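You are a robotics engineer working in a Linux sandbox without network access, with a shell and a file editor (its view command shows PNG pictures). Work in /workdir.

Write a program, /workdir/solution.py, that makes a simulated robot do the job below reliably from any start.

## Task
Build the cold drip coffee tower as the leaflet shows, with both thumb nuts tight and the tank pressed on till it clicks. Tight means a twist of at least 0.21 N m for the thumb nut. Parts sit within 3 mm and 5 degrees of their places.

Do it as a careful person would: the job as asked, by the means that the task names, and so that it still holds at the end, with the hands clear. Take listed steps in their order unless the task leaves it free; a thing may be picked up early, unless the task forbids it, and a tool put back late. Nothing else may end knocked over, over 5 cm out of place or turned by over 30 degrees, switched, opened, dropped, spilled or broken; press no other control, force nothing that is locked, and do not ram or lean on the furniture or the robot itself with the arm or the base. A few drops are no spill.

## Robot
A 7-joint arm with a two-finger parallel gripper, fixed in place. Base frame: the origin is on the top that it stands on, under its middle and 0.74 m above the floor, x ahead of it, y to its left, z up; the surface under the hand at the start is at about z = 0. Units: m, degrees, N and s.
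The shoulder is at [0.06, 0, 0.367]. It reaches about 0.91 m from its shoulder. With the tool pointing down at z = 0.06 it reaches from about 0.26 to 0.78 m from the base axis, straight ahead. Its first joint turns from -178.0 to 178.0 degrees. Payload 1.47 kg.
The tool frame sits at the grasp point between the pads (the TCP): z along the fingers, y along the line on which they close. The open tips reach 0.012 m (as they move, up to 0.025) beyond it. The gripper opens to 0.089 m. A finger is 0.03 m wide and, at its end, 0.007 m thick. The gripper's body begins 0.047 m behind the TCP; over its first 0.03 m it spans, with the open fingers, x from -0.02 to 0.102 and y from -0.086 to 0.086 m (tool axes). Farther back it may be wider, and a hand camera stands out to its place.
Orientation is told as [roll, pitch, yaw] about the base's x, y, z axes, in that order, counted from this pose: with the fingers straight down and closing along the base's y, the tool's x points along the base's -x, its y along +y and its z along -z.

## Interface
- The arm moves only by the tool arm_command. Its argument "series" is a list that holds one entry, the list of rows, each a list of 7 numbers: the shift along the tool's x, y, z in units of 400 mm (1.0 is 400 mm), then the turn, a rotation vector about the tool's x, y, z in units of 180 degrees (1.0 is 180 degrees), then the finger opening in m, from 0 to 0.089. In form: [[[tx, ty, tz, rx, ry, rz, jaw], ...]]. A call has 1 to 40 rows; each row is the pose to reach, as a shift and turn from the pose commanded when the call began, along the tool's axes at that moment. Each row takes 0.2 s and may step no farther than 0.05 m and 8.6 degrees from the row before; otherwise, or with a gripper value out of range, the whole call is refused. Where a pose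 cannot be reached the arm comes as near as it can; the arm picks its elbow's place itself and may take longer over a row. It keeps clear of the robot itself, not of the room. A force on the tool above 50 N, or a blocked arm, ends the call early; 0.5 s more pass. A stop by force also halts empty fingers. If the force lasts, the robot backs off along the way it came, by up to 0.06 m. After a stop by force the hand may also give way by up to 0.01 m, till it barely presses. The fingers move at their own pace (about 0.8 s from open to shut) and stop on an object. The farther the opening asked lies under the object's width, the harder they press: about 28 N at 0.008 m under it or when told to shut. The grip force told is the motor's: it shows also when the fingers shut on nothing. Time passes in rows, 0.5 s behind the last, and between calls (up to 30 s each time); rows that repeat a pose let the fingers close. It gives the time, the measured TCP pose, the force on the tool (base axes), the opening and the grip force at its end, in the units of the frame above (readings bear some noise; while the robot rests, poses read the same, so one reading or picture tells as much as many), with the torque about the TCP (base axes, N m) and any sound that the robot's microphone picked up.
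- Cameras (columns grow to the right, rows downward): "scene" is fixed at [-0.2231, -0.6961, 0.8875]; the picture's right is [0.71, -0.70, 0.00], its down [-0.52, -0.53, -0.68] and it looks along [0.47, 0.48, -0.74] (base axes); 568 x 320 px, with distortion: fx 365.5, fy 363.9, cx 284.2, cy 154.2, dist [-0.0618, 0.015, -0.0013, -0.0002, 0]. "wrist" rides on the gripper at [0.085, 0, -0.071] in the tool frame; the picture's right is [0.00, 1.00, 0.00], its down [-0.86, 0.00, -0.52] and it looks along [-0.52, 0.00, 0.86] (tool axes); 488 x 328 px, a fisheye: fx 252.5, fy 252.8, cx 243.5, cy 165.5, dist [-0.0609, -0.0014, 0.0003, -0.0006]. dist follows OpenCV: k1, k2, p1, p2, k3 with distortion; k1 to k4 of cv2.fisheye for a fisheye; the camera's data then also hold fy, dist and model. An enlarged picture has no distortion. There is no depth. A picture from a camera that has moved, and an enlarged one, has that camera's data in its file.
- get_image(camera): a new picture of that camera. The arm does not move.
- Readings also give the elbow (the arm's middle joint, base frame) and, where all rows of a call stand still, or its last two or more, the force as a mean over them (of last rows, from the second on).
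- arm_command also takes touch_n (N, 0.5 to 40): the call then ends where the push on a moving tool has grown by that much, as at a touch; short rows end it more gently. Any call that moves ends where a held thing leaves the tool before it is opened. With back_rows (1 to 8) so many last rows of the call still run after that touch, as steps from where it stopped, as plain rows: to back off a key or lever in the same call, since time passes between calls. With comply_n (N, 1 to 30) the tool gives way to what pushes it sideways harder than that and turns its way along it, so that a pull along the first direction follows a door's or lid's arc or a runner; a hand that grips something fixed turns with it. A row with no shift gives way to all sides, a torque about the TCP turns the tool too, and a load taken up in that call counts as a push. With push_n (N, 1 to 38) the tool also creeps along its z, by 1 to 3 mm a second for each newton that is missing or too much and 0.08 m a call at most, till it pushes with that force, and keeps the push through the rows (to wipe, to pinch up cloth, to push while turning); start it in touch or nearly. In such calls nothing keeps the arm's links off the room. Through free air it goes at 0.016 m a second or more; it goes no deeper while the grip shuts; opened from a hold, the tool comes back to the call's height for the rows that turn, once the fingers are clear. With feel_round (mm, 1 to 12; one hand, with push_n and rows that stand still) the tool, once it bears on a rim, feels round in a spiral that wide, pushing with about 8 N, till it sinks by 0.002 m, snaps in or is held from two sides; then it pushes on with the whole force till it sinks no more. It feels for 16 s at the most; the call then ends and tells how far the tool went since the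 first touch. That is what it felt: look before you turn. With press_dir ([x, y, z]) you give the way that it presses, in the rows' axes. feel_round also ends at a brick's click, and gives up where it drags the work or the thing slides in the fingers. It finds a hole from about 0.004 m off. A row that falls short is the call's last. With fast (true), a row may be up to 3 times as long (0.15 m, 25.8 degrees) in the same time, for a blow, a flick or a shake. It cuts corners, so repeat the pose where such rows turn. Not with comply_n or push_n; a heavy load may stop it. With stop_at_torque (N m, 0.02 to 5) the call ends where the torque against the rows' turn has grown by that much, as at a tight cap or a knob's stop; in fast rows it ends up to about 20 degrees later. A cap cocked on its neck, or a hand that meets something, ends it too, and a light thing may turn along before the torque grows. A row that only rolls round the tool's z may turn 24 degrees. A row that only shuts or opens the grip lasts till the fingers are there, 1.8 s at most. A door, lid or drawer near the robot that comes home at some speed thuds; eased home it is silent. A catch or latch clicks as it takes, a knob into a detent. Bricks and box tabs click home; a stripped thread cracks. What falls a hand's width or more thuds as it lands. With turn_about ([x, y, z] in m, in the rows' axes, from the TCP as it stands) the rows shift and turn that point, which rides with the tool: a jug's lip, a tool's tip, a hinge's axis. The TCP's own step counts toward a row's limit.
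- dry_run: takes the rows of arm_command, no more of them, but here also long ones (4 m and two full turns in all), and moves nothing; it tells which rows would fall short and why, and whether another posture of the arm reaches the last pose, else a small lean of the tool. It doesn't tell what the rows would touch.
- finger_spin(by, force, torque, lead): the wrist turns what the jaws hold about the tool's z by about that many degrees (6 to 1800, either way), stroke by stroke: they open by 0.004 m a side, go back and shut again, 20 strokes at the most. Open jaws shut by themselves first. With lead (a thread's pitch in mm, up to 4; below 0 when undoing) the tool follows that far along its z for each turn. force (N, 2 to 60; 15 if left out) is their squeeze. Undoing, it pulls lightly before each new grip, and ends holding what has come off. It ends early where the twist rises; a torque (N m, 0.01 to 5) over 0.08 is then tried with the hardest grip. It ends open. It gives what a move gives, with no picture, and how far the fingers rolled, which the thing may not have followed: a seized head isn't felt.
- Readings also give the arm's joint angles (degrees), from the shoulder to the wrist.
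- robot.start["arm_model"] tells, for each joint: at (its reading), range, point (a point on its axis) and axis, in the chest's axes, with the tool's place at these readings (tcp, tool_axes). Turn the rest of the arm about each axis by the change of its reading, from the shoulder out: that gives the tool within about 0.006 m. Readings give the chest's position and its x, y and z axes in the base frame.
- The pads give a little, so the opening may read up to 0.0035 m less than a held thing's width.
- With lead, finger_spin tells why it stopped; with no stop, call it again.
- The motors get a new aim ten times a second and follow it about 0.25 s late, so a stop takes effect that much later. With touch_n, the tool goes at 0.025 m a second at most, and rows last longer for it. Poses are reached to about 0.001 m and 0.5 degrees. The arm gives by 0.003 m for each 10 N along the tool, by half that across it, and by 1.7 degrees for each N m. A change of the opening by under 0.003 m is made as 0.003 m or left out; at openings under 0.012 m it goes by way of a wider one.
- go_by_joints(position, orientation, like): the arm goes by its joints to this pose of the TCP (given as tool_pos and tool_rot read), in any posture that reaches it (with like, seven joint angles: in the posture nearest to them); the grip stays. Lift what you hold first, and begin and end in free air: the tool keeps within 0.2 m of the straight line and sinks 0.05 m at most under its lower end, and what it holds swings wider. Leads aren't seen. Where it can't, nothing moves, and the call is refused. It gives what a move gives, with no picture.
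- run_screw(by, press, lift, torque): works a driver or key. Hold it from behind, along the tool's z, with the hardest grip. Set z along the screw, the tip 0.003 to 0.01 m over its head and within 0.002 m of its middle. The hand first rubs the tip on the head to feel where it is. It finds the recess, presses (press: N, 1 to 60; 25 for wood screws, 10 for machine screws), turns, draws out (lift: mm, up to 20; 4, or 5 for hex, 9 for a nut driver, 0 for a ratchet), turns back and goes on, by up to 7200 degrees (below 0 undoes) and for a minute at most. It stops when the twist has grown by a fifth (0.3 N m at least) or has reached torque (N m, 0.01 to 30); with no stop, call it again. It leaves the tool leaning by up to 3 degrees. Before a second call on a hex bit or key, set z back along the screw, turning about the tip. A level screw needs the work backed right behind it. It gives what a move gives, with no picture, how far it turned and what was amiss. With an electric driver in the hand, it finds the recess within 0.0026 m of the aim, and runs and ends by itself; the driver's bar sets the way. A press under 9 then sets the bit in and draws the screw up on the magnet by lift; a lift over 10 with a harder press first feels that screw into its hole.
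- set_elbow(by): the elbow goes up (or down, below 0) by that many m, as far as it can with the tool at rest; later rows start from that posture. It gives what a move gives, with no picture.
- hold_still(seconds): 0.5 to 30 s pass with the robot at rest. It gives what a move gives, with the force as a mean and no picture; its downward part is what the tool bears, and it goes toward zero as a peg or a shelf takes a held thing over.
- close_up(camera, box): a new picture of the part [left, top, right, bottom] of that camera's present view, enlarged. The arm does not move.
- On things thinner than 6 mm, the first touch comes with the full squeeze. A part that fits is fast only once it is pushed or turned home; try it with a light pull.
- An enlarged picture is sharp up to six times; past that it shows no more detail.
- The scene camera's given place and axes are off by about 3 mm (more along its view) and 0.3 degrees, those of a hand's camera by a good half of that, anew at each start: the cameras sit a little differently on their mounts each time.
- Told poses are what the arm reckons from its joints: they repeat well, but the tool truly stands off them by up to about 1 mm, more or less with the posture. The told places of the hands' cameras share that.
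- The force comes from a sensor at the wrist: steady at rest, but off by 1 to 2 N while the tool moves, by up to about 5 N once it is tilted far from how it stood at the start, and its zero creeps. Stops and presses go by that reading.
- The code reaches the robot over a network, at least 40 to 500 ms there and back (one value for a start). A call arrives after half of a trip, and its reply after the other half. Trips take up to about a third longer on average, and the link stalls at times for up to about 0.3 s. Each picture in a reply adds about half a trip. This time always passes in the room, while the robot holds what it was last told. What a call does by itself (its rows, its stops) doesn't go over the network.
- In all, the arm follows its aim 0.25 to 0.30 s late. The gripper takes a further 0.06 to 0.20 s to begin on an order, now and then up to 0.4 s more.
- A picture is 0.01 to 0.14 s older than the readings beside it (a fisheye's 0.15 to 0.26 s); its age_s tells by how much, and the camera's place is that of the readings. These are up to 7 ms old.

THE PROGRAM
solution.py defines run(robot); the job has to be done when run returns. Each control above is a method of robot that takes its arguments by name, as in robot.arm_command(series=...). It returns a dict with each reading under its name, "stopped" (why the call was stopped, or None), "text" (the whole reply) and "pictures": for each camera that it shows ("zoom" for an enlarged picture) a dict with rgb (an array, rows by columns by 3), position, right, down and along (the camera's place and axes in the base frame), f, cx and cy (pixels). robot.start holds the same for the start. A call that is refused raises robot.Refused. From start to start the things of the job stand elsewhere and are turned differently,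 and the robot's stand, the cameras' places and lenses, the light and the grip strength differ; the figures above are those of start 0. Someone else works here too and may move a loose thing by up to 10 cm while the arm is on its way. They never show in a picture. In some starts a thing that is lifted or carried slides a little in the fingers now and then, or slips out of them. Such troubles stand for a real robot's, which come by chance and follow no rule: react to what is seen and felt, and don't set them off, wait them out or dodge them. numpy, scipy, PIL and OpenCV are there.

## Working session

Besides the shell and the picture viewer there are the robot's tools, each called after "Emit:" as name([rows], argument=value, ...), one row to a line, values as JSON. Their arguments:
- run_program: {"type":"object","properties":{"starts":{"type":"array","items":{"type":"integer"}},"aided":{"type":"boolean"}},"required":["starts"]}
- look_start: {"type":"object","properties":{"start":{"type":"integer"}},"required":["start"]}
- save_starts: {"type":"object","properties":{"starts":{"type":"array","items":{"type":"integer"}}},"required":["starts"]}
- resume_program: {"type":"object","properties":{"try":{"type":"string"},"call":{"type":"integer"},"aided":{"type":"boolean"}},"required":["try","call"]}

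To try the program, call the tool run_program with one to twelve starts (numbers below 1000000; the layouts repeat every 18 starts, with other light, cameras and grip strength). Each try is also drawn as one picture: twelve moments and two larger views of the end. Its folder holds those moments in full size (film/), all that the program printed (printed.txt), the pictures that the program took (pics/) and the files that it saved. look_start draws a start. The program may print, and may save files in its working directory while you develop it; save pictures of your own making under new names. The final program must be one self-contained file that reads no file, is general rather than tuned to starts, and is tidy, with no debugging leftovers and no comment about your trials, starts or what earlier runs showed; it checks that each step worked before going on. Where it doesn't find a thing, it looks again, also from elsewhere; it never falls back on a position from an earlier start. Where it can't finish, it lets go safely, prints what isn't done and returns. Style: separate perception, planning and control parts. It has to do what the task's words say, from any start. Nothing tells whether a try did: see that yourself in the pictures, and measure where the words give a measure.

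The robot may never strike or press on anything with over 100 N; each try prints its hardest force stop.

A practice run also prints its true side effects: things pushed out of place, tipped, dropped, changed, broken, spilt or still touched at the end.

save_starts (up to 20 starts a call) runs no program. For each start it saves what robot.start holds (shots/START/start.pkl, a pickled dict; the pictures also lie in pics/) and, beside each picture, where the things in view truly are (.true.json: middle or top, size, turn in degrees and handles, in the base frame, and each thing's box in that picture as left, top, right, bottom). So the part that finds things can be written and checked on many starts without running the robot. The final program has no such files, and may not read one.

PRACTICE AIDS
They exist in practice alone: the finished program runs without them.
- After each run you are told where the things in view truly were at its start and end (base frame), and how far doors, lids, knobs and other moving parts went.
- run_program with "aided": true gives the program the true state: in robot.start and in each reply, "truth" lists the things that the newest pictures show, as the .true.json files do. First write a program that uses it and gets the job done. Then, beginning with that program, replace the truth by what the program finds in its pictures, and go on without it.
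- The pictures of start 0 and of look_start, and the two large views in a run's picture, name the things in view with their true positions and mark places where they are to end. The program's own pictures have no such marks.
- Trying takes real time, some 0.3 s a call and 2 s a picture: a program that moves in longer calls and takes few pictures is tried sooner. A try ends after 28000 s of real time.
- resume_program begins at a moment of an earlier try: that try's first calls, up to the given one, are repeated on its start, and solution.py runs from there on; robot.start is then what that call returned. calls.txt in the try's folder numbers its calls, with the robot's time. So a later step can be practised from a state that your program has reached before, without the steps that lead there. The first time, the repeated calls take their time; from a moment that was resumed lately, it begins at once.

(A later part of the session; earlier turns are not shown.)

```bash
cd /workdir && cat src/75_scout* src/80_hand* src/90_build*
```

```text
# ======================================================================================
# Control: looking about
# ======================================================================================

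class Scout:
    """Takes the camera about with an empty hand, and enters what it finds into the world."""

    def __init__(self, arm, camera, planner):
        self.arm, self.camera, self.planner, self.world = arm, camera, planner, planner.world

    def visit(self, joints):
        """Goes to that posture, and tells whether it got there."""
        if joints is None:
            return False
        try:
            self.arm.set_jaw(OPEN)
            self.arm.travel(joints, hand_points(OPEN)[::3])
        except Trouble:
            return False
        return True

    def _pictures(self, postures):
        postures = sorted((joints for joints in postures if joints is not None), key=lambda q: q[0] + q[2])
        return [self.camera.whole() for joints in postures if self.visit(joints)]

    def _survey(self, spin):
        """Pictures of the whole table."""
        depth, width, _ = self.world.table.half
        spots = [apply(self.world.table.at, (u * depth, v * width, 0.02))
                 for u in (-0.45, 0.4) for v in (-0.72, -0.36, 0, 0.36, 0.72)]
        outward = [(spot - SHOULDER) * (1, 1, 0) for spot in spots]
        spots = [spot - out + unit(out) * np.clip(np.linalg.norm(out), 0.2, 0.72) for spot, out in zip(spots, outward)]
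        return self._pictures(self.planner.vantage(spot, 0.45, spin) for spot in spots)

    def _finder(self, views, ruled_out=()):
        return Finder(self.world, views, self.world.table.at[:3, 3], 1.0, ruled_out)

    def _find_leaflet(self, views):
        for foot in self._finder(views).guess([LEAFLET_FOOT]):
            facing = pose(axes=turn(Z, 180 * (foot.at[:3, 1] @ self.world.table.at[:3, 0] < 0)))
            leaflet = fit(Thing(LEAFLET, foot.at @ facing), views, (0.01, 0.01, 0.0005, 0.2, 0.2, 3), (0.025, 0.01, 0.005))[0]
            self.world.fixtures = leaflet.solids + [s.moved(leaflet.at) for s in LEAFLET_PROP]

    def _calibrate(self):
        """Looks at the base from four sides, which shows how the camera sits on the hand."""
        base, looks = self.world.base, []
        yaws = [bearing(base.at[:3, 0]) + 45 + 90 * k for k in range(4)]
        for yaw in sorted(yaws, key=lambda yaw: wrap(180 + bearing(base.middle - SHOULDER) - yaw)):
            if self.visit(self.planner.posture(pose(base.at[:3, 3] + Z * 0.31, tool_axes(yaw)), hand_points(OPEN)[::3])):
                views = [self.camera.zoom(apply(base.at, (x, 0, ROD_TOP)), 0.02) for x in (-ROD_X, ROD_X)]
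                views += [self.camera.zoom(apply(base.at, Z * PLATE_TOP), 0.06), self.camera.whole()]
                looks.append([view for view in views if view is not None])
        if len(looks) < 2:
            raise Trouble("the base cannot be looked at from enough sides")
        self.camera.error, self.world.base = calibrate(base, looks)

    def explore(self):
        """Finds the leaflet, the base, the boards and the parts."""
        self.arm.rise(0.36)
        views = []
        for spin in (0, 90, -90):
            views += self._survey(spin)
            self.camera.learn_tint(views)
            self._find_leaflet(views)
            self.world.base = next(iter(self._finder(views).guess([BASE])), None)
            if self.world.fixtures and self.world.base:
                break
        else:
            raise Trouble("the base or the leaflet is not to be seen")
        self.world.unknown = 0.09
        self._calibrate()
        views = [view.mount(self.camera.error) for view in views]
        self.world.boards = self._finder(views).guess([PEG_BOARD, RACK])
        self._sift(views, self.world.table.at[:3, 3], 1.0)
        self._search_table(lambda missing: missing)
        self._turn_peg_board()

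    def _turn_peg_board(self):
        """The pegs are on the side where the long sleeves stand."""
        for board in self.world.boards:
            sides = [apply(inverse(board.at), thing.middle)[1] for thing in self.world.loose if thing.kind is LONG_SLEEVE]
            if board.kind is PEG_BOARD and sum(sides) < 0:
                board.at = board.at @ pose(axes=turn(Z, 180))

    def _inspect(self, guesses, spin):
        """Looks closely at each guess, and enters the parts that are truly there."""
        def screens(guess):
            return STAND + self.world.standing() + [s for other in guesses if other is not guess for s in other.solids]

        def peak(guess):
            return guess.middle + Z * 0.002

        waiting = sorted(guesses, key=lambda guess: bearing(guess.middle - SHOULDER))
        while waiting:
            first = waiting.pop(0)
            joints = self.planner.vantage(peak(first), 0.36, spin, screens(first))
            if not self.visit(joints if joints is not None else self.planner.vantage(peak(first), 0.42, spin)):
                continue
            others = [guess for guess in waiting if self.camera.shows_well(guess, screens(guess))]
            for guess in [first] + others:
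                view = self.camera.zoom(guess.skin(0.02), 0.03)
                if view is not None:
                    self.world.loose += Finder(self.world, [view], guess.middle, 0.035).identify(list(dict.fromkeys(PARTS)))
            waiting = [guess for guess in waiting if guess not in others]

    def _sift(self, views, around, radius, spin=0):
        """Inspects the spots where the views suggest a missing part, the likeliest first."""
        ruled_out = []
        for toppled, vague in ((False, 0), (False, 0), (True, 0), (False, 3)):
            if not self.world.missing() or not views:
                break
            finder = Finder(self.world, views, around, radius, ruled_out)
            guesses = finder.guess([SOMETHING] * vague or self.world.missing(), toppled)
            self._inspect(guesses, spin)
            ruled_out += [guess.middle for guess in guesses]

    def _search_table(self, wanted):
        """Surveys the table from other sides as long as wanted(missing kinds) holds."""
        for spin in (70, -70):
            if wanted(self.world.missing()):
                self._sift(self._survey(spin), self.world.table.at[:3, 3], 1.0, spin)

    def search(self, kind, around):
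        """Takes stock again round a point where a part went astray; if it is not there, on the whole table."""
        around = around * (1, 1, 0)
        self.world.loose = [t for t in self.world.loose if np.linalg.norm((t.middle - around)[:2]) > 0.12]
        views = self._pictures(self.planner.vantage(around, 0.42, spin) for spin in (0, 90, -90))
        self._sift(views, around, 0.25)
        self._search_table(lambda missing: kind in missing)

    def find_tower(self):
        """Finds the base again after it has been shifted."""
        base, unknown = self.world.base, self.world.unknown
        self.world.unknown = World.unknown
        views = self._pictures(self.planner.vantage(base.at[:3, 3], 0.52, spin) for spin in (0, 90, -90))
        self.world.unknown = unknown
        for guess in Finder(replace(self.world, base=None, built=[]), views, base.at[:3, 3], 0.2).guess([BASE]):
            guess.at = guess.at @ pose(axes=turn(Z, 180 * (guess.at[:3, 0] @ base.at[:3, 0] < 0)))
            self.world.move_tower(fit(guess, views, SHIFTED, (0.008, 0.003))[0].at)


# ======================================================================================
# Control: taking parts and setting them down
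# ======================================================================================

class Astray(Trouble):
    """A part is not where it was; it should be somewhere round a point."""

    def __init__(self, message, around):
        super().__init__(message)
        self.around = around


class TowerShifted(Trouble):
    """The base is not where it was."""


class Hand:
    """Takes a part, keeps track of how it sits between the fingers, and lets go of it."""

    def __init__(self, arm, camera, planner):
        self.arm, self.camera, self.planner, self.world = arm, camera, planner, planner.world
        self.kind = self.hold = self.bias = None
        self.way_out, self.free_level = [], 0.0

    @property
    def part(self):
        return Thing(self.kind, self.arm.at @ inverse(self.hold.tool))

    @property
    def points(self):
        return load_points(self.kind, self.hold)

    def _look(self, thing):
        return self.camera.zoom(thing.skin(0.01), 0.012)

    def _sight(self, move, views):
        """Adds a look at the part to the views, and gives the way's poses for where the part shows in them."""
        thing, way = move.thing, move.pick
        view = self._look(thing)
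        if view is not None:
            views.append(view)
            propped = min(abs(thing.tilt - tilt) for tilt in (0, 90, 180)) > 5
            seen, _ = local_fit(Thing(thing.kind, way.at), views, PROPPED if propped else SHIFTED, self.world.standing(thing))
            if seen is None:
                raise Astray(f"the {thing.kind.name} is not where it was", thing.middle)
            thing.at = seen.at
        poses = [(thing.at if views else way.at) @ inverse(way.at) @ T for T in way.poses]
        if gap(poses[-1], way.poses[-1])[0] > np.clip(way.room - 0.001, 0.002, 0.008):
            raise Trouble(f"the {thing.kind.name} stands aside from where it was expected")
        return poses

    def _feel_to(self, target, thing, step):
        if self.arm.line(target, step, touch_n=5) and gap(self.arm.at, target)[0] > 0.003:
            raise Astray(f"the hand met something on its way to the {thing.kind.name}", thing.middle)

    def _approach(self, move):
        """Goes down the way to the part, by sight."""
        views = []
        self.arm.set_jaw(move.pick.jaw)
        self.arm.travel(move.pick.joints, hand_points(move.pick.jaw)[::3])
        poses = self._sight(move, views)
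        self.way_out = poses[-2::-1]
        for target in poses[1:-1]:
            self._feel_to(target, move.thing, 0.04)
        poses = self._sight(move, views)
        if gap(self.arm.aim, poses[-2])[0] > 0.0015:
            self.arm.go(poses[-2])
        self._feel_to(poses[-1], move.thing, 0.003)
        self.way_out = poses[-2::-1]

    def take(self, move):
        """Takes the part and lifts it clear."""
        thing, width = move.thing, move.hold.width
        self._approach(move)
        self.arm.set_jaw(width - 0.012)
        self.arm.rest()
        if not -0.006 < self.arm.opening - width < 0.005:
            self.arm.set_jaw(move.pick.jaw)
            raise Astray(f"the fingers did not close on the {thing.kind.name}", thing.middle)
        self.world.loose.remove(thing)
        view, across = self._look(thing), self.arm.at[:3, 1] * (1, 1, 0)
        centred = Thing(thing.kind, shifted(thing.at, across * (across @ (self.arm.at - thing.at @ move.hold.tool)[:3, 3])))
        gripped = local_fit(centred, [view], GRIPPED, self.world.standing())[0] or centred
        self.kind, self.hold = thing.kind, Hold(width, inverse(gripped.at) @ self.arm.at)
        self.bias = inverse((local_fit(gripped, [view], HELD, self.world.standing())[0] or gripped).at) @ gripped.at
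        self.withdraw()
        self.check()

    def withdraw(self):
        """Goes back up into free air, the way it came."""
        for target in self.way_out:
            if target[2, 3] > self.arm.at[2, 3] + 0.002:
                self.arm.go(target)
        self.arm.rise(self.free_level)
        self.way_out, self.free_level = [], 0.0

    def holds(self):
        return self.hold is not None and self.arm.opening > self.hold.width - 0.007

    def check(self):
        """Looks how the part sits in the fingers by now."""
        view = self._look(self.part)
        if not self.holds():
            raise Trouble(f"the {self.kind.name} slipped out of the fingers")
        held, firm = local_fit(self.part, [view], HELD)
        slid, loose = local_fit(self.part, [view], SLID, frame=self.arm.at)
        seen = slid if loose > firm + 0.06 else held
        if seen is not None and gap(seen.at @ self.bias, self.part.at)[0] > 0.0006:
            self.hold = Hold(self.hold.width, inverse(seen.at @ self.bias) @ self.arm.at)

    def lower(self, level, slowly, touch=4):
        """Lowers the tool to level, the last stretch slowly, and tells whether it touched something before."""
        for aim, step in ((level + slowly, 0.04), (level, 0.0015)):
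            drop = self.arm.aim[2, 3] - aim
            if drop > 0.002 and self.arm.line(shifted(self.arm.aim, -Z * drop), step, touch_n=touch):
                return True
        return False

    def let_go(self, jaw):
        """Opens the fingers and gives the part as it was left."""
        part = self.part
        self.arm.set_jaw(jaw)
        self.kind = self.hold = None
        return part

    def set_down(self, spot):
        """Stands the part on the table at spot."""
        way = self.planner.place(self.part, spot, self.hold, SPOT_TOP)
        if way is None:
            raise Trouble(f"the {self.kind.name} cannot be set down there")
        self.arm.travel(way.joints, self.points)
        self.check()
        tool = way.at @ self.hold.tool
        self.arm.go(shifted(tool, Z * (way.poses[0][2, 3] - tool[2, 3])))
        self.free_level = way.poses[0][2, 3]
        self.lower(tool[2, 3] - 0.006, slowly=0.016)
        self.world.loose.append(Thing(self.let_go(way.jaw).kind, way.at))
        self.withdraw()


# ======================================================================================
# Control: the job
# ======================================================================================

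class Builder:
    """Carries out the leaflet's steps, and checks each of them."""
    TIGHT, PITCH = 0.3, 1.25

    def __init__(self, robot):
        pictures = robot.start["pictures"]
        self.world = World(find_table([View(pictures["scene"]), View(pictures["wrist"], robot.start["opening"])]))
        self.planner = Planner(Kinematics(robot.start), self.world)
        self.arm = Arm(robot, self.planner)
        self.camera = Camera(robot, self.arm)
        self.scout = Scout(self.arm, self.camera, self.planner)
        self.hand = Hand(self.arm, self.camera, self.planner)

    def _side_looks(self, spots):
        """Enlarged pictures of each spot (a point and a margin) from both sides of the present pose, past the held part."""
        hover, views = self.arm.aim, [[] for _ in spots]
        aside = unit(hover[:3, 1] * (1, 1, 0)) * 0.04
        for look in [T for T in (shifted(hover, aside), shifted(hover, -aside))
                     if self.planner.can_shift(self.arm.joints, T, self.hand.points)] or [hover]:
            self.arm.go(look)
            for taken, (point, margin) in zip(views, spots):
                taken.append(self.camera.zoom(point, margin, self.hand.part.solids))
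        return views

    def _follow(self, thing, seen):
        """Moves the tower over the table as far as one of its parts is seen to have moved."""
        at = seen.at @ inverse(thing.at) @ self.world.base.at
        self.world.move_tower(shifted(at, Z * (self.world.base.at - at)[2, 3]))

    def _sight_seat(self, step):
        """The step's seat, as the camera shows it from here."""
        base, mate = self.world.base, self.world.mate(step)
        mouth = apply(step.seat(mate), Z * step.depth)
        spots = [(apply(base.at, (x, 0, ROD_TOP - 0.008)), 0.024) for x in (-ROD_X, ROD_X)] if mate is base else [(mouth, 0.04)]
        views = sum(self._side_looks(spots), [])
        model, floor = (Thing(RODS, base.at), 0.172) if mate is base else (mate, mouth[2] - 0.03)
        screens = [box((-2, 2), (-2, 2), (-1, floor))] + [s for thing in self.world.built if thing is not mate for s in thing.solids]
        seen, _ = local_fit(model, views, SHIFTED, screens)
        if seen is None:
            raise TowerShifted(f"the {mate.kind.name} is not where it was")
        self._follow(model, seen)
        seat = step.seat(Thing(mate.kind, seen.at))
        if step.x:
            rod = Thing(ROD, seen.at @ pose(X * step.x))
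            seat = shifted(seat, (local_fit(rod, views, SEATED, screens)[0] or rod).middle - rod.middle)
        return seat

    def _insert(self, step, tool):
        """Lowers the part till it rests on its seat, where the tool is at the pose tool, and tells whether it got there."""
        rest, mouth = tool[2, 3] + step.proud, tool[2, 3] + step.depth

        def arrived():
            return self.arm.at[2, 3] < rest + 0.0025 or not self.hand.holds()

        first = mouth - 0.005 if mouth > rest + 0.012 else rest - 0.004
        if self.hand.lower(first, slowly=mouth + 0.006 - first) and not arrived():
            self.arm.push_down(8, feel_round=3)
        if not arrived() and self.arm.at[2, 3] < mouth - 0.003:
            self.hand.lower(rest - 0.004, slowly=0.012, touch=10)
        return arrived()

    def _tighten(self, seat):
        """Turns the nut stroke by stroke till it is tight."""
        centre = apply(seat, Z * self.hand.hold.tool[2, 3])
        yaw = bearing(centre - SHOULDER) + 180
        self.arm.set_jaw(self.hand.hold.width + 0.01)
        for _ in range(26):
            level = max(self.arm.at[2, 3], centre[2])
            self.arm.line(pose((*centre[:2], level), tool_axes(yaw + 70)))
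            if self.arm.spin(140, self.TIGHT, self.PITCH):
                return
        raise Trouble("the thumb nut does not get tight")

    def _press(self):
        """Presses the tank on till it clicks."""
        if not any(self.arm.push_down(force, rows=10) for force in (15, 28, 38)):
            raise Trouble("the tank does not click")

    def _verify(self, step, seat):
        """Looks whether the part sits on its seat, and if so enters it as built."""
        part = Thing(step.kind, seat)
        seen, _ = local_fit(part, [self.camera.zoom(part.skin(0.01), 0.012)], SEATED, self.world.standing())
        if seen is not None:
            self.world.built.append(Thing(step.kind, shifted(seat, (seen.middle - part.middle) * (1, 1, 0))))
        return seen is not None

    def _build_in(self, step):
        """Brings the part in the hand to its seat."""
        seat = step.seat(self.world.mate(step))
        way = self.planner.place(self.hand.part, seat, self.hand.hold, TOWER_TOP)
        if way is None:
            raise Trouble(f"the {step.kind.name} is not held so that it can be built in")
        self.arm.travel(way.joints, self.hand.points)
        for _ in range(3):
            sighted = self._sight_seat(step)
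            self.hand.check()
            tool = sighted @ inverse(seat) @ way.at @ self.hand.hold.tool
            hover = shifted(tool, Z * (way.poses[0][2, 3] - way.poses[-1][2, 3]))
            self.arm.go(hover)
            self.hand.free_level = hover[2, 3]
            if self._insert(step, tool):
                break
            self.hand.withdraw()
        else:
            raise Trouble(f"the {step.kind.name} does not go onto its seat")
        if step.kind is NUT:
            self._tighten(sighted)
        if step.kind is TANK:
            self._press()
        self.hand.let_go(way.jaw)
        self.arm.rise(self.arm.aim[2, 3] + 0.025)
        seated = self._verify(step, sighted)
        self.hand.withdraw()
        if not seated and not self._recheck(step):
            raise Astray(f"the {step.kind.name} is not on its seat", sighted[:3, 3])

    def _recheck(self, step):
        """Looks at the step's seat from other sides."""
        seat = step.seat(self.world.mate(step))
        top = apply(seat, Z * step.kind.height)
        screens = [s for s in self.world.standing() if s.distance(top) > 0.005]
        return any(self.scout.visit(self.planner.vantage(top + Z * 0.002, 0.48, spin, screens)) and self._verify(step, seat)
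                   for spin in (0, 90))

    def _attempt(self, step):
        """Makes the next move toward the step's end."""
        if not any(thing.kind is step.kind for thing in self.world.loose):
            self.scout.search(step.kind, self.world.base.middle)
        things = [thing for thing in self.world.loose if thing.kind is step.kind]
        if not things:
            raise Trouble(f"the {step.kind.name} is not to be found")
        move = self.planner.move(things, step.seat(self.world.mate(step)))
        self.hand.take(move)
        if move.spot is None:
            self._build_in(step)
        else:
            self.hand.set_down(move.spot)

    def free_hand(self):
        """Sets down what the hand holds, and rises into free air."""
        self.hand.withdraw()
        if self.hand.holds():
            spot = self.planner.spot_for(self.hand.part, self.hand.hold)
            if spot is None:
                raise Trouble(f"there is no place to set the {self.hand.kind.name} down")
            self.hand.set_down(spot)

    def _recover(self, step, trouble):
        """Gets the hand free and the world right again."""
        around = getattr(trouble, "around", None)
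        self.arm.rest()
        if self.hand.hold is not None and not self.hand.holds():
            around = self.hand.let_go(self.hand.hold.width + 0.01).middle
        self.free_hand()
        if isinstance(trouble, TowerShifted):
            self.scout.find_tower()
        if around is not None and not (around[2] > 0.1 and self._recheck(step)):
            self.scout.search(step.kind, around)

    def do(self, step):
        done, troubles = len(self.world.built) + 1, []
        for _ in range(10):
            try:
                if troubles:
                    self._recover(step, troubles.pop())
                if len(self.world.built) < done:
                    self._attempt(step)
            except Trouble as trouble:
                print(f"Trying again: {trouble}.")
                troubles.append(trouble)
            if len(self.world.built) == done:
                return
        raise Trouble(f"the {step.kind.name} could not be built in")


def run(robot):
    builder = None
    try:
        builder = Builder(robot)
        builder.scout.explore()
        for step in STEPS:
            builder.do(step)
        print("The tower is built.")
    except (Trouble, robot.Refused) as trouble:
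        left = STEPS[len(builder.world.built) if builder else 0:]
        print(f"Stopped: {trouble}. Not built in: {', '.join(step.kind.name for step in left)}.")
    if builder:
        with suppress(Trouble, robot.Refused):
            builder.free_hand()
```

```bash
cd /workdir && cat dev/hook.py dev/build.sh dev/lg.sh dev/show.py dev/env.py dev/plan_test.py dev/why.py dev/ed.py
```

```text
# ---------------- dev hook (never part of the final program) ----------------
import time as _tm, pickle as _pk, traceback as _tb, os as _os, copy as _cp
np.set_printoptions(precision=4,suppress=True,linewidth=200)
_KINDS={k.name:k for k in PARTS+[BASE,ROD,RODS,PEG_BOARD,RACK,SOMETHING,LEAFLET,LEAFLET_FOOT]}
_R=None; _B=None; _N=[0]
def _t(th): return None if th is None else (th.kind.name,th.at.copy())
def _s(th): return 'None' if th is None else '%s %s t%.1f y%.1f'%(th.kind.name,np.round(th.middle*1000,1).tolist(),th.tilt,bearing(th.at[:3,0] if th.tilt<45 or th.tilt>135 else th.at[:3,2]))
def _v(v):
    d={k:x for k,x in v.__dict__.items() if k not in('levels','materials','hand','rgb','load')}; d['free']=None
    d['load']=[(s.at,s.half,s.material) for s in v.load]; d['jpg']=cv2.imencode('.png',v.rgb)[1]; return d
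def _sol(ss): return [(s.at,tuple(s.half),s.material) for s in ss]
def _dump(tag,obj):
    _N[0]+=1; _pk.dump(obj,open('d%03d_%s.pkl'%(_N[0],tag),'wb')); return 'd%03d'%_N[0]
def _world(w): return dict(table=_sol([w.table]),unknown=w.unknown,fixtures=_sol(w.fixtures),boards=[_t(t) for t in w.boards],base=_t(w.base),loose=[_t(t) for t in w.loose],built=[_t(t) for t in w.built])
def _unworld(d,w=None):
    T=lambda t:None if t is None else Thing(_KINDS[t[0]],t[1])
    w=w or World(None); w.table=Solid(*d['table'][0]); w.unknown=d['unknown']; w.fixtures=[Solid(*s) for s in d['fixtures']]
    w.boards=[T(t) for t in d['boards']]; w.base=T(d['base']); w.loose=[T(t) for t in d['loose']]; w.built=[T(t) for t in d['built']]; return w
def _wrap(cls,name,before=None,after=None):
    fn=getattr(cls,name)
    def g(self,*a,**k):
        if before: before(self,*a,**k)
        t0=_tm.process_time()
        try: r=fn(self,*a,**k)
        except Trouble as e: _R.note('!!',name,type(e).__name__,e); raise
        if after: after(self,r,_tm.process_time()-t0,*a,**k)
        return r
    setattr(cls,name,g)
def _truth(th):
    c=[t for t in _R.__dict__.get('truth',[]) if np.linalg.norm(np.array(t['centre'])-th.middle)<0.02]
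    return ' TRUE %s'%[(t['name'],t['centre'],t['tilt']) for t in c] if c else ''
def _install():
    global local_fit
    lf=local_fit
    def local_fit(thing,views,slack,screens=(),frame=None):
        vs=[v for v in views if v is not None]; r,w=lf(thing,views,slack,screens,frame)
        f=r or thing; ev=evidence(f,vs,screens)
        import sys; who=sys._getframe(1).f_code.co_name
        tag=_dump(who.strip('_'),dict(thing=_t(thing),fit=_t(f),views=[_v(v) for v in vs],slack=slack,frame=frame,screens=_sol(screens),tool=_B.arm.at))
        _R.note(tag,who,'w%.2f'%w if r else 'REJECT','ev%.2f len%.2f'%ev,'d',np.round((f.middle-thing.middle)*1000,1).tolist(),'%.1fdeg'%gap(f.at,thing.at)[1],_s(f),_truth(f))
        return r,w
    def state(b,step):
        _pk.dump(dict(world=_world(b.world),error=b.camera.error,tint=b.camera.tint,start=_START,jaw=b.arm.jaw,call=_R.n),open('state%02d.pkl'%len(b.world.built),'wb'))
        _R.note('=== STEP',len(b.world.built),step.kind.name,'call',_R.n)
    _wrap(Builder,'do',state)
    _wrap(Finder,'guess',None,lambda f,r,t,kinds,toppled=False:_R.note('guess %.1fs'%t,len(kinds),toppled,'; '.join(_s(x) for x in r),
        _dump('guess',dict(views=[_v(v) for v in f.views],world=_world(_B.world),found=[_t(x) for x in r],kinds=[k.name for k in kinds])) if len(r)<len(kinds) or kinds[0] is not BASE and kinds[0] in PARTS else ''))
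    fi=Finder.__init__
    def init(f,world,views,around,radius,ruled_out=()): fi(f,world,views,around,radius,ruled_out); f.args=(_world(world),around,radius)
    Finder.__init__=init
    _wrap(Finder,'identify',None,lambda f,r,t,kinds:_R.note(_dump('identify',dict(views=[_v(v) for v in f.views],args=f.args,found=[_t(x) for x in r])),'identify %.1fs'%t,np.round(f.args[1]*1000).tolist(),'; '.join(_s(x)+' ev%.2f'%evidence(x,f.views)[0] for x in r)))
    _wrap(Planner,'move',None,lambda p,m,t,*a:_R.note('move %.1fs'%t,_s(m.thing),'hold',(*m.thing.kind.fitting,*m.thing.kind.fetching).index(m.hold),'room %.1f'%(m.pick.room*1000),'spot',None if m.spot is None else m.spot[:2,3]))
    _wrap(Scout,'_calibrate',None,lambda s,r,t:_R.note('calib',s.camera.error[:3,3]*1000,Rotation.from_matrix(s.camera.error[:3,:3]).as_rotvec(degrees=True),_s(s.world.base)))
    _wrap(Hand,'check',None,lambda h,r,t:_R.note('in hand',np.round(inverse(h.hold.tool)[:3,3]*1000,1).tolist(),np.round(inverse(h.hold.tool)[:3,2],3).tolist()))
    _wrap(Builder,'_insert',None,lambda b,r,t,step,tool:_R.note('insert',r,np.round((b.arm.at[:3,3]-tool[:3,3])*1000,1).tolist()))
    _wrap(Builder,'_recover',lambda b,step,tr:_R.note('RECOVER',type(tr).__name__,tr))
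    _wrap(Arm,'travel')
_run=run
def run(robot):
    global _R,_B,_START
    _R=_Log(robot); _install(); _START=robot.start
    init=Builder.__init__
    def binit(b,r):
        global _B,_START
        _B=b
        if not RESUME: return init(b,r)
        d=_pk.load(open(RESUME,'rb')); now=r.start; _START=r.start=d['start']; init(b,r); b.arm._read(now if 'tool_pos' in now else robot.hold_still(seconds=0.5))
        _unworld(d['world'],b.world); b.camera.error,b.camera.tint,b.arm.jaw=d['error'],d['tint'],d['jaw']; b.scout.explore=lambda:None
        do=b.do; b.do=lambda step:do(step) if len(b.world.built)<=STEPS.index(step)<=LAST else None
    Builder.__init__=binit
    if not RESUME:
        do=Builder.do; Builder.do=lambda b,step:do(b,step) if STEPS.index(step)<=LAST else None
    try: _run(_R)
    except Exception: _R.note(_tb.format_exc()); print(_tb.format_exc()[-600:])
    _R.note('END'); _pk.dump(dict(world=_world(_B.world),start=_START,error=_B.camera.error,tint=_B.camera.tint),open('end.pkl','wb'))
#!/bin/bash
# build.sh final | build.sh [LAST [RESUME_STATE]]
cd /workdir
if [ "$1" = final ]; then cat src/*.py > solution.py
else (cat src/*.py dev/logrobot.py dev/hook.py; echo "LAST=${1:-99}; RESUME='${2}'") > solution.py; fi
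python3 -c "import ast;ast.parse(open('solution.py').read())"; python3 -m pyflakes solution.py 2>/dev/null | head
#!/bin/bash
# lg.sh run from to : compact view of log lines between two markers
awk -v a="$2" -v b="$3" 'index($0,a){p=1} p{print} p&&index($0,b)&&!index($0,a){exit}' /workdir/runs/$1*/log.txt | grep -v "close_up\|get_image\|hold_still" | sed -E "s/arm_command //; s/'series': //; s/\[[0-9]+\] //; s/(\[[^]]*\] [0-9.]+ -?[0-9.]+) \[[^]]*\]/\1/; s/the force on the tool changed by as much as was asked; the commanded pose now lies on the row's line.*/TOUCH/; s/'position'.*'like': [^}]*//; s/ TRUE.*', \[/ T[/; s/\.0([],])/\1/g; s/, /,/g" | cut -c1-${4:-260}
# show.py run tag [tag..] : overlays (green fit, red prior) of dumped fits
exec(open('/workdir/dev/env.py').read())
ims=[]; run=sys.argv[1]
for tag in sys.argv[2:]:
    if tag.startswith('0'): run=tag; continue
    d=dump(run,tag); scr=[Solid(*s) for s in d.get('screens',[])]
    things=[(TH(d['fit']),(0,255,0))] if 'fit' in d else [(TH(t),(0,255,0)) for t in d['found']]
    for v in d['views'][:int(os.environ.get('NV',4))]:
        im=overlay(unview(v),things,1,scr); k=380/max(im.shape[:2]); im=cv2.resize(im,None,fx=k,fy=k,interpolation=cv2.INTER_AREA)
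        im=np.pad(im,((0,380-im.shape[0]),(0,380-im.shape[1]),(0,0))); cv2.putText(im,tag,(2,12),0,0.45,(0,0,255),1); ims.append(im)
mont(ims,'dev/v.png',min(4,len(ims)),1.0)
import sys,glob,pickle,os; sys.path.insert(0,'/workdir/dev')
from mont import mont
from cam0 import start,loadpic
for _f in sorted(glob.glob('/workdir/src/*.py')): exec(compile(open(_f).read(),_f,'exec'))
np.set_printoptions(precision=4,suppress=True,linewidth=170)
def plane(v,o,eu,ev,ur,vr,S,grid=None,lab=2):
    U,V=np.meshgrid(np.arange(ur[0],ur[1],1/S),np.arange(vr[0],vr[1],1/S))
    im=v.sample(v.rgb[...,::-1].copy(),v.project(np.array(o)+U[...,None]*np.array(eu)+V[...,None]*np.array(ev)))
    im=(255*(im/255.)**0.75).astype('u1')
    if grid:
        for t in np.arange(np.ceil(ur[0]/grid)*grid,ur[1]-1/S,grid):
            x=int(round((t-ur[0])*S)); im[::5,x]=(0,0,255) if abs(t)>1e-6 else (0,255,0)
            if round(t/grid)%lab==0: cv2.putText(im,'%d'%round(t*1000),(x-8,im.shape[0]-4),0,0.35,(0,255,255),1)
        for t in np.arange(np.ceil(vr[0]/grid)*grid,vr[1]-1/S,grid):
            y=int(round((t-vr[0])*S)); im[y,::5]=(0,0,255) if abs(t)>1e-6 else (0,255,0)
            if round(t/grid)%lab==0: cv2.putText(im,'%d'%round(-t*1000),(0,y+3),0,0.35,(0,255,255),1)
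    return im
exec(open('/workdir/dev/truthworld.py').read())
def overlay(v,things,scale=1,screens=()):
    im=(255*(v.rgb[...,::-1]/255.)**0.65).astype('u1').copy()
    if scale!=1: im=cv2.resize(im,None,fx=scale,fy=scale,interpolation=cv2.INTER_CUBIC)
    for th,col in things:
        e=visible_edges(th,v,screens)
        for u in (v.project(e.points)+0.5)*scale-0.5: cv2.circle(im,tuple(np.int32(np.round(u*16))),12,col,-1,cv2.LINE_AA,4)
    return im
KINDS={k.name:k for k in NAMES.values()}
exec(open('/workdir/dev/hook.py').read().split('def _wrap')[0])
def unview(d):
    v=View.__new__(View); v.free=None; v.__dict__.update(d); v.rgb=cv2.imdecode(d['jpg'],1); v.load=[Solid(*s) for s in d['load']]; return v
def TH(t): return Thing(_KINDS[t[0]],t[1])
def dump(run,tag): return pickle.load(open(glob.glob(f'/workdir/runs/{run}*/{tag}*.pkl')[0],'rb'))
def topview(w,c=(0.25,0),half=0.55,S=400,extra=(),title=''):
    im=np.full((S,S,3),255,'u1'); k=S/2/half
    px=lambda p:np.int32(np.c_[S/2-(p[:,1]-c[1])*k,S/2-(p[:,0]-c[0])*k])
    for ss,col in [([w.table],(250,225,200)),(STAND[:1]+STAND[2:]+POLE[:1],(90,90,90)),(w.fixtures,(200,200,200)),(w.board_solids(),(130,190,230)),(w.base.solids[:1],(60,90,140)),(w.base.solids[1:],(0,0,0))]+[(t.solids,(0,160,0) if t.kind.clear else (0,0,200)) for t in w.loose]:
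        for s in ss: cv2.fillConvexPoly(im,cv2.convexHull(px(s.skin(0.01 if max(s.half)<0.1 else 0.1))),col)
    for t in w.loose: cv2.putText(im,t.kind.name.split()[-1][:3] if 'sleeve' not in t.kind.name else t.kind.name[:2],tuple(px(t.middle[None])[0]+(4,-4)),0,0.35,(0,0,0),1)
    for P,col in extra:
        for u in px(P): cv2.circle(im,tuple(u),0,col,-1)
    cv2.putText(im,title,(3,14),0,0.5,(0,0,255),1); return im
exec(open('/workdir/dev/env.py').read())
import json,time,re
def world_of(i):
    s=start(i); P=s['pictures']; table=find_table([View(P['scene']),View(P['wrist'],OPEN)]); seen={}
    for cam in ['scene','wrist']:
        for th in json.load(open(f'shots/{i}/pics/000_{cam}.true.json'))['things']: seen[(th['name'],tuple(th['centre']))]=th
    for f in sorted(glob.glob('runs/*/survey.pkl')):
        if int(f.split('start')[1].split('/')[0])%18==i:
            for th in pickle.load(open(f,'rb'))['truth']:
                if th['name'] in ('leaflet','parts board') or not any(k[0]==th['name'] and np.linalg.norm(np.subtract(k[1],th['centre']))<0.01 for k in seen): seen[(th['name'],tuple(th['centre']))]=th
    w=true_world(table,seen.values()); w.unknown=0.09; return s,w
def play(name,s,w):
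    pl=Planner(Kinematics(s),w); q=np.array(s['joint angles']); out=[]; t0=time.time()
    for step in STEPS[len(w.built):]:
        kind=step.kind; seat=step.seat(w.mate(step))
        try:
            for n in range(4):
                c=[t for t in w.loose if t.kind is kind]
                if not c: break
                m=pl.move(c,seat); th=m.thing; k=(*th.kind.fitting,*th.kind.fetching).index(m.hold)
                r1=pl.route(q,m.pick.joints,hand_points(m.pick.jaw)[::3]); w.loose.remove(th)
                place=pl.place(th,seat,m.hold,TOWER_TOP) if m.spot is None else pl.place(th,m.spot,m.hold,SPOT_TOP)
                r2=pl.route(m.pick.joints,place.joints,load_points(th.kind,m.hold)); q=place.joints
                out.append('%s%s h%d %.0f/%.0f'%(th.kind.name[:7],'' if m.spot is None else '*',k,m.pick.room*1000,place.room*1000))
                if m.spot is None: break
                w.loose.append(Thing(th.kind,m.spot))
        except Trouble as e: out.append('!!! %s: %s'%(kind.name,e))
        w.built.append(Thing(kind,seat))
    print(name,'%.0fs'%(time.time()-t0),' | '.join(x for x in out if os.environ.get('ALL') or '*' in x or '!!!' in x or not ' h0' in x or re.search(r' h\d+ [0-5]/|/[0-4]$',x)),flush=True)
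def one(a):
    if a.isdigit(): play(a,*world_of(int(a)))
    else: d=pickle.load(open(a,'rb')); play(a,d['start'],_unworld(d['world']))
if __name__=='__main__':
    from multiprocessing import Pool
    with Pool(2) as p: p.map(one,sys.argv[1:],1)
exec(open('/workdir/dev/plan_test.py').read().split("if __name__")[0])
import collections
WHY=collections.Counter()
def _prof(frame,event,arg):
    if event=='return' and frame.f_code.co_name in('way','follow','passable','posture'):
        bad=arg is None or arg is False or isinstance(arg,np.bool_) and not arg
        WHY[(frame.f_code.co_name,frame.f_lineno,'bad' if bad else 'ok')]+=1
def why(fn):
    WHY.clear(); sys.setprofile(_prof)
    try: r=fn()
    except Trouble as e: r=e
    sys.setprofile(None); L=open('/workdir/src/50_plan.py').read().split('\n')
    for k,n in sorted(WHY.items()): print('  ',k,n,L[k[1]-2].strip()[:90] if k[2]=='bad' else '')
    return r
def upto(i,n):
    s,w=world_of(i)
    for step in STEPS[:n]:
        c=[t for t in w.loose if t.kind is step.kind]
        if c: w.loose.remove(c[0])
        w.built.append(Thing(step.kind,step.seat(w.mate(step))))
    return w,Planner(Kinematics(s),w)
def edit(path,*pairs):
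    s=open(path).read()
    for a,b in pairs:
        assert s.count(a)==1,(path,a,s.count(a))
        s=s.replace(a,b)
    open(path,'w').write(s)
def cut(path,a,b,new):
    s=open(path).read(); i=s.index(a); j=len(s) if b is None else s.index(b,i)
    open(path,'w').write(s[:i]+new+s[j:])
```

```bash
cd /workdir && cat dev/logrobot.py; dev/lg.sh 016_start23 "=== STEP 3" RECOVER 300
```

```text
import pickle as _pk, time as _tm
class _Log:
    """dev only: logs every call to log.txt"""
    def __init__(s,r): s._r=r; s.start=r.start; s.Refused=r.Refused; s.f=open('log.txt','w'); s.n=0; s.calls=[]; s.t0=_tm.time()
    def note(s,*a): print('#',*a,file=s.f,flush=True)
    def __getattr__(s,name):
        fn=getattr(s._r,name)
        def call(**kw):
            k2={k:(('%d rows->'%len(v[0]))+str(np.round(np.array(v[0][-1])*[400,400,400,180,180,180,1000],1).tolist()) if k=='series' else (np.round(v,3).tolist() if not isinstance(v,str) else v)) for k,v in kw.items()}
            s.n+=1
            try: r=fn(**kw)
            except s.Refused as e:
                print(s.n,name,k2,'REFUSED',e,file=s.f,flush=True); raise
            std=('time_s','tool_pos','tool_rot','contact_force','moment','opening','grip_force','joint angles')
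            skip=std+('elbow','joints allow','chest ','truth')
            extra=' | '.join(l for l in r['text'].split('\n') if not l.startswith(skip))
            print(s.n,'[%.0f]'%(_tm.time()-s.t0),name,k2,*[r[k] for k in std if k in r],extra if name not in('close_up','get_image') else '',file=s.f,flush=True)
            s.truth=r.get('truth') or s.__dict__.get('truth',[])
            return r
        return call
# === STEP 3 wide-hole shelf call 201
# move 0.8s wide-hole shelf [170.1,91.5,24.7] t0.0 y104.9 hold 7 room 9.1 spot None
202 {'1 rows->[0,0,0,0,0,0,28]'} 319.5 [0.2712,-0.1615,0.3269] [0.1,-0.4,105.8] [-0.2,0.1,0.2] [0,-0.04,0.02] 0.0283 0.1 mean force: [-0.38,0.13,0.19]
203 go_by_joints {} 321.2 [0.2715,-0.1612,0.4197] [0,-0.3,105.8] [-0.5,0.1,-0.2] [0.01,-0.08,0] 0.0283 0.2 
204 go_by_joints {} 323.1 [0.2178,0.1175,0.1623] [14.7,0.1,105] [-0.9,0.1,0.1] [0,-0.15,0.02] 0.0283 0.1 
# d050 _sight w1.27 ev0.92 len0.93 d [0.2,0.3,-1] 0.2deg wide-hole shelf [170.3,91.8,23.7] t0.0 y105.1  T[0.17,0.092,0.025],0)]
207 {'3 rows->[-0.4,-21.1,78.2,-0,0,-0.2,28]','touch_n': 5} 328.9 [0.2182,0.1181,0.0816] [15.2,0,105.1] [-1,0.2,-0.2] [-0.02,-0.15,0.02] 0.0283 0.1 
208 {'1 rows->[12.6,20.6,28.3,0,0,0,28]','touch_n': 5} 331.1 [0.1956,0.0983,0.0597] [15.2,0,105.1] [-0.6,0,0.2] [0.01,-0.11,0.02] 0.0283 0.0 
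# d051 _sight w1.29 ev0.93 len0.86 d [0.3,0.2,-1] 0.1deg wide-hole shelf [170.4,91.8,23.7] t0.0 y105.1  T[0.17,0.092,0.025],0)]
211 {'6 rows->[0.1,-4.8,17.3,0,-0,0,28]','touch_n': 5} 334.8 [0.1955,0.0989,0.0416] [15.2,0,105] [-0.6,0.2,0] [-0.02,-0.1,0.03] 0.0283 0.1 
212 {'1 rows->[0,0,0,0,0,0,3.5]'} 336.1 [0.1954,0.0989,0.0415] [15.2,0,105] [-0.6,0.2,-0.3] [-0.03,-0.1,0.02] 0.0151 26.2 mean force: [-0.61,0.16,-0.16]
# d052 take REJECT ev0.56 len0.70 d [0,0,0] 0.0deg wide-hole shelf [170.7,91.8,23.7] t0.0 y105.1  T[0.171,0.092,0.029],13)]
# d053 take REJECT ev0.56 len0.70 d [0,0,0] 0.0deg wide-hole shelf [170.7,91.8,23.7] t0.0 y105.1  T[0.171,0.092,0.029],13)]
215 {'1 rows->[-0,4.7,-17.4,0,0,0,3.5]'} 338.6 [0.1954,0.0988,0.06] [15.1,0,105.1] [-0.6,-0.1,-0.1] [0.04,-0.11,0] 0.0151 25.7 
216 {'1 rows->[-12.6,-20.6,-28.3,0,0,0,3.5]'} 339.5 [0.218,0.1169,0.0813] [15.3,0,105] [-0.2,0.2,-0.2] [-0.01,-0.04,0.01] 0.0151 26.0 
217 {'3 rows->[-0,20.7,-77.3,0,0,0,3.5]'} 340.7 [0.2189,0.1179,0.1613] [15.1,0,105] [-0.6,0.5,-0.5] [-0.06,-0.1,0.03] 0.0151 26.4 
# d054 check REJECT ev0.47 len0.70 d [0,0,0] 0.0deg wide-hole shelf [194.1,110.5,143.7] t0.0 y105.1  T[0.194,0.111,0.148],13)]
# d055 check REJECT ev0.47 len0.70 d [0,0,0] 0.0deg wide-hole shelf [194.1,110.5,143.7] t0.0 y105.1  T[0.194,0.111,0.148],13)]
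# in hand [0.1,19.1,29.2] [-0.001,0.263,-0.965]
220 go_by_joints {} 344.7 [0.3475,0.0034,0.2827] [14.7,-1,92] [-0.6,0,-0.1] [0.02,-0.11,0.01] 0.0151 26.2 
221 go_by_joints {} 346.4 [0.3309,-0.1899,0.4201] [15.4,0,75.6] [-0.3,0.2,-0.1] [-0.01,-0.07,0.01] 0.0151 26.1 
222 go_by_joints {} 347.7 [0.2953,-0.165,0.2952] [15.4,-0.1,75.7] [-0.5,0.5,0] [-0.06,-0.11,0.03] 0.0151 26.2 
223 {'1 rows->[0,38.6,10.5,-0,-0,-0,3.5]'} 348.6 [0.2568,-0.1551,0.2963] [15.3,-0.1,75.7] [-0.5,0.4,-0.2] [-0.04,-0.1,0.03] 0.0151 26.4 
227 {'2 rows->[-0,-77.2,-21,-0,-0,-0,3.5]'} 352.2 [0.3344,-0.1747,0.2961] [15.4,-0.1,75.7] [-0.4,0.1,0] [0.01,-0.11,0.01] 0.0151 26.0 
# d056 _sight_seat w1.37 ev0.94 len0.05 d [-0.2,-0.7,0.3] 0.0deg rods [270.2,-159.4,121.5] t0.0 y75.6  T[0.27,-0.159,0.122],0)]
# d057 check REJECT ev0.47 len0.70 d [0,0,0] 0.0deg wide-hole shelf [309.4,-168.7,278.2] t0.3 y75.7  T[0.309,-0.168,0.283],13)]
# d058 check REJECT ev0.47 len0.70 d [0,0,0] 0.0deg wide-hole shelf [309.4,-168.7,278.2] t0.3 y75.7  T[0.309,-0.168,0.283],13)]
# in hand [0.1,19.1,29.2] [-0.001,0.263,-0.965]
232 {'2 rows->[0.7,38.7,10.3,-0,-0,0,3.5]'} 356.6 [0.2961,-0.1658,0.297] [15.4,-0.1,75.7] [-0.3,0.1,0.2] [-0.01,-0.09,0.01] 0.0151 26.1 
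233 {'1 rows->[0,-6.4,23.4,0,0,0,3.5]','touch_n': 4} 358.2 [0.2959,-0.166,0.2724] [15.4,-0.1,75.7] [-0.4,0.2,0.1] [-0.02,-0.09,0.02] 0.0151 25.6 
234 {'8 rows->[0,-2.9,10.6,0,0,0,3.5]','touch_n': 4} 360.6 [0.2954,-0.1656,0.2613] [15.4,-0.1,75.7] [-0.6,-0.1,-0.1] [0.03,-0.1,0] 0.0151 26.1 
235 {'3 rows->[0.1,-27.1,99.4,0,0,0,3.5]','touch_n': 10} 362.1 [0.2953,-0.165,0.2507] [15.5,-0.2,76] [-2.9,1.2,1.1] [0.05,-0.11,0.18] 0.0151 26.1 stopped in row 1: TOUCH
# insert False [-0.2,0.8,100.5]
236 {'2 rows->[-0,12,-44.2,0,0,0,3.5]'} 363.2 [0.2956,-0.1658,0.2975] [15.4,-0.1,75.7] [-0.5,0.3,0.3] [-0.04,-0.11,0.02] 0.0149 25.7 
237 {'1 rows->[0,38.6,10.5,0,0,0,3.5]'} 364.1 [0.257,-0.1562,0.2961] [15.4,-0.1,75.7] [-0.4,0.2,-0.2] [-0.01,-0.07,0.02] 0.0149 25.8 
241 {'2 rows->[-0,-77.2,-21,0,0,0,3.5]'} 367.0 [0.3348,-0.1755,0.2966] [15.4,-0.1,75.7] [-0.6,-0.1,-0.1] [0.02,-0.1,0] 0.0149 25.9 
# d059 _sight_seat w1.45 ev0.99 len0.05 d [0.1,0.1,0.1] 0.0deg rods [270.3,-159.3,121.3] t0.0 y75.6  T[0.27,-0.159,0.122],0)]
# d060 check REJECT ev0.49 len0.69 d [0,0,0] 0.0deg wide-hole shelf [309.8,-169.6,278.6] t0.3 y75.7  T[0.31,-0.169,0.284],14)]
# d061 check REJECT ev0.49 len0.69 d [0,0,0] 0.0deg wide-hole shelf [309.8,-169.6,278.6] t0.3 y75.7  T[0.31,-0.169,0.284],14)]
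# in hand [0.1,19.1,29.2] [-0.001,0.263,-0.965]
246 {'1 rows->[-0.1,38.5,10.7,0,-0,0,3.5]'} 370.3 [0.2952,-0.1659,0.2961] [15.4,-0.1,75.7] [-0.5,0.1,0.1] [-0.01,-0.1,0.01] 0.0149 26.1 
247 {'1 rows->[0,-6.4,23.4,0,0,0,3.5]','touch_n': 4} 372.0 [0.2958,-0.1657,0.2722] [15.4,-0.1,75.7] [-0.5,-0.2,0] [0.03,-0.11,0.01] 0.0149 26.0 
248 {'8 rows->[0,-2.9,10.6,0,0,0,3.5]','touch_n': 4} 374.3 [0.2957,-0.1655,0.261] [15.4,-0.1,75.7] [-0.4,0.1,0.2] [0,-0.09,0.02] 0.0149 25.6 
249 {'3 rows->[0.1,-27.1,99.4,0,0,0,3.5]','touch_n': 10} 375.9 [0.2953,-0.165,0.2502] [15.4,-0.3,76.1] [-2.5,0.2,0.9] [0.05,-0.17,0.04] 0.0149 25.9 stopped in row 1: TOUCH
# insert False [-0.3,0.7,100.2]
250 {'2 rows->[-0,12.1,-44.4,0,0,0,3.5]'} 377.0 [0.2953,-0.1654,0.2971] [15.4,-0.3,75.6] [-0.7,-0.2,0.2] [0.04,-0.15,0] 0.0149 26.1 
251 {'1 rows->[0,38.6,10.5,0,0,0,3.5]'} 378.0 [0.2573,-0.1556,0.2961] [15.1,-0.2,75.5] [0.1,0,-0.2] [0.03,-0.01,0.01] 0.0149 26.2 
255 {'2 rows->[-0,-77.2,-21,0,0,0,3.5]'} 381.5 [0.3338,-0.1754,0.2958] [15.2,-0.2,75.5] [-0.3,0,0] [0.01,-0.07,0.01] 0.0149 25.8 
# d062 _sight_seat w1.45 ev0.98 len0.05 d [0,-0.1,0.1] 0.1deg rods [270.3,-159.4,121.4] t0.0 y75.6  T[0.27,-0.159,0.122],0)]
# d063 check REJECT ev0.52 len0.69 d [0,0,0] 0.0deg wide-hole shelf [308.9,-169.3,277.9] t0.2 y75.6  T[0.309,-0.169,0.284],14)]
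# d064 check REJECT ev0.52 len0.69 d [0,0,0] 0.0deg wide-hole shelf [308.9,-169.3,277.9] t0.2 y75.6  T[0.309,-0.169,0.284],14)]
# in hand [0.1,19.1,29.2] [-0.001,0.263,-0.965]
260 {'1 rows->[0.1,38.5,10.5,0,-0,0,3.5]'} 385.7 [0.2962,-0.1658,0.2968] [15.2,-0.2,75.6] [-0.3,0,0.1] [0.02,-0.08,0.01] 0.0149 25.6 
261 {'1 rows->[0,-6.4,23.4,0,0,0,3.5]','touch_n': 4} 387.4 [0.2958,-0.1663,0.2723] [15.2,-0.2,75.6] [-0.2,0.1,0.2] [0,-0.06,0.02] 0.0149 26.2 
262 {'8 rows->[0,-2.9,10.6,0,0,0,3.5]','touch_n': 4} 389.7 [0.2958,-0.166,0.2613] [15.2,-0.2,75.6] [-0.1,0.1,-0.1] [0.01,-0.04,0.02] 0.0149 26.2 
263 {'3 rows->[0.1,-27.1,99.4,0,0,0,3.5]','touch_n': 10} 391.2 [0.295,-0.1651,0.2504] [15.3,-0.4,75.8] [-2.6,0.6,1] [0.09,-0.09,0.18] 0.0149 25.3 stopped in row 1: TOUCH
# insert False [-0.6,0.8,100.3]
264 {'2 rows->[-0,12.1,-44.3,0,0,0,3.5]'} 392.2 [0.2957,-0.1655,0.2971] [15.2,-0.2,75.5] [-0.3,0.4,0] [-0.04,-0.07,0.03] 0.0149 26.4 
# RECOVER Trouble the wide-hole shelf does not go onto its seat
```

```bash
cd /workdir && grep -n "=== STEP\|RECOVER\|!!" runs/016_start28/log.txt | cut -c1-200; tail -5 runs/016_start28/calls.txt; ls runs/016_start28 | grep -v "^d[0-9]"
```

```text
173:# === STEP 0 long sleeve call 142
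226:# === STEP 1 long sleeve call 179
282:# === STEP 2 carafe call 219
333:# === STEP 3 wide-hole shelf call 255
388:# === STEP 4 grounds cup call 295
441:# === STEP 5 stem filter call 333
492:# === STEP 6 short sleeve call 369
568:# === STEP 7 short sleeve call 423
624:# === STEP 8 small-hole shelf call 463
677:# === STEP 9 collar call 501
752:# === STEP 10 collar call 554
805:# === STEP 11 thumb nut call 591
894:# === STEP 12 thumb nut call 664
1020:# === STEP 13 drip valve call 763
1071:# === STEP 14 tank call 799
1081:# RECOVER Astray the hand met something on its way to the tank
1221:# RECOVER Trouble the tank does not click
1245:# RECOVER Trouble the tank stands aside from where it was expected
1253:# RECOVER Astray the tank is not where it was
1537:# RECOVER Trouble the tank is not to be found
1686:# RECOVER Trouble the tank is not to be found
1769:# RECOVER Trouble the tank stands aside from where it was expected
1780:# !! do Trouble the tank could not be built in
1358 2601.5 s arm_command
1359 2602.7 s hold_still
1360 2602.9 s close_up
1361 2604.6 s arm_command
1362 2605.8 s arm_command
calls.txt
end.pkl
film
film.png
log.txt
pics
printed.txt
solution.py
state00.pkl
state01.pkl
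state02.pkl
state03.pkl
state04.pkl
state05.pkl
state06.pkl
state07.pkl
state08.pkl
state09.pkl
state10.pkl
state11.pkl
state12.pkl
state13.pkl
state14.pkl
```

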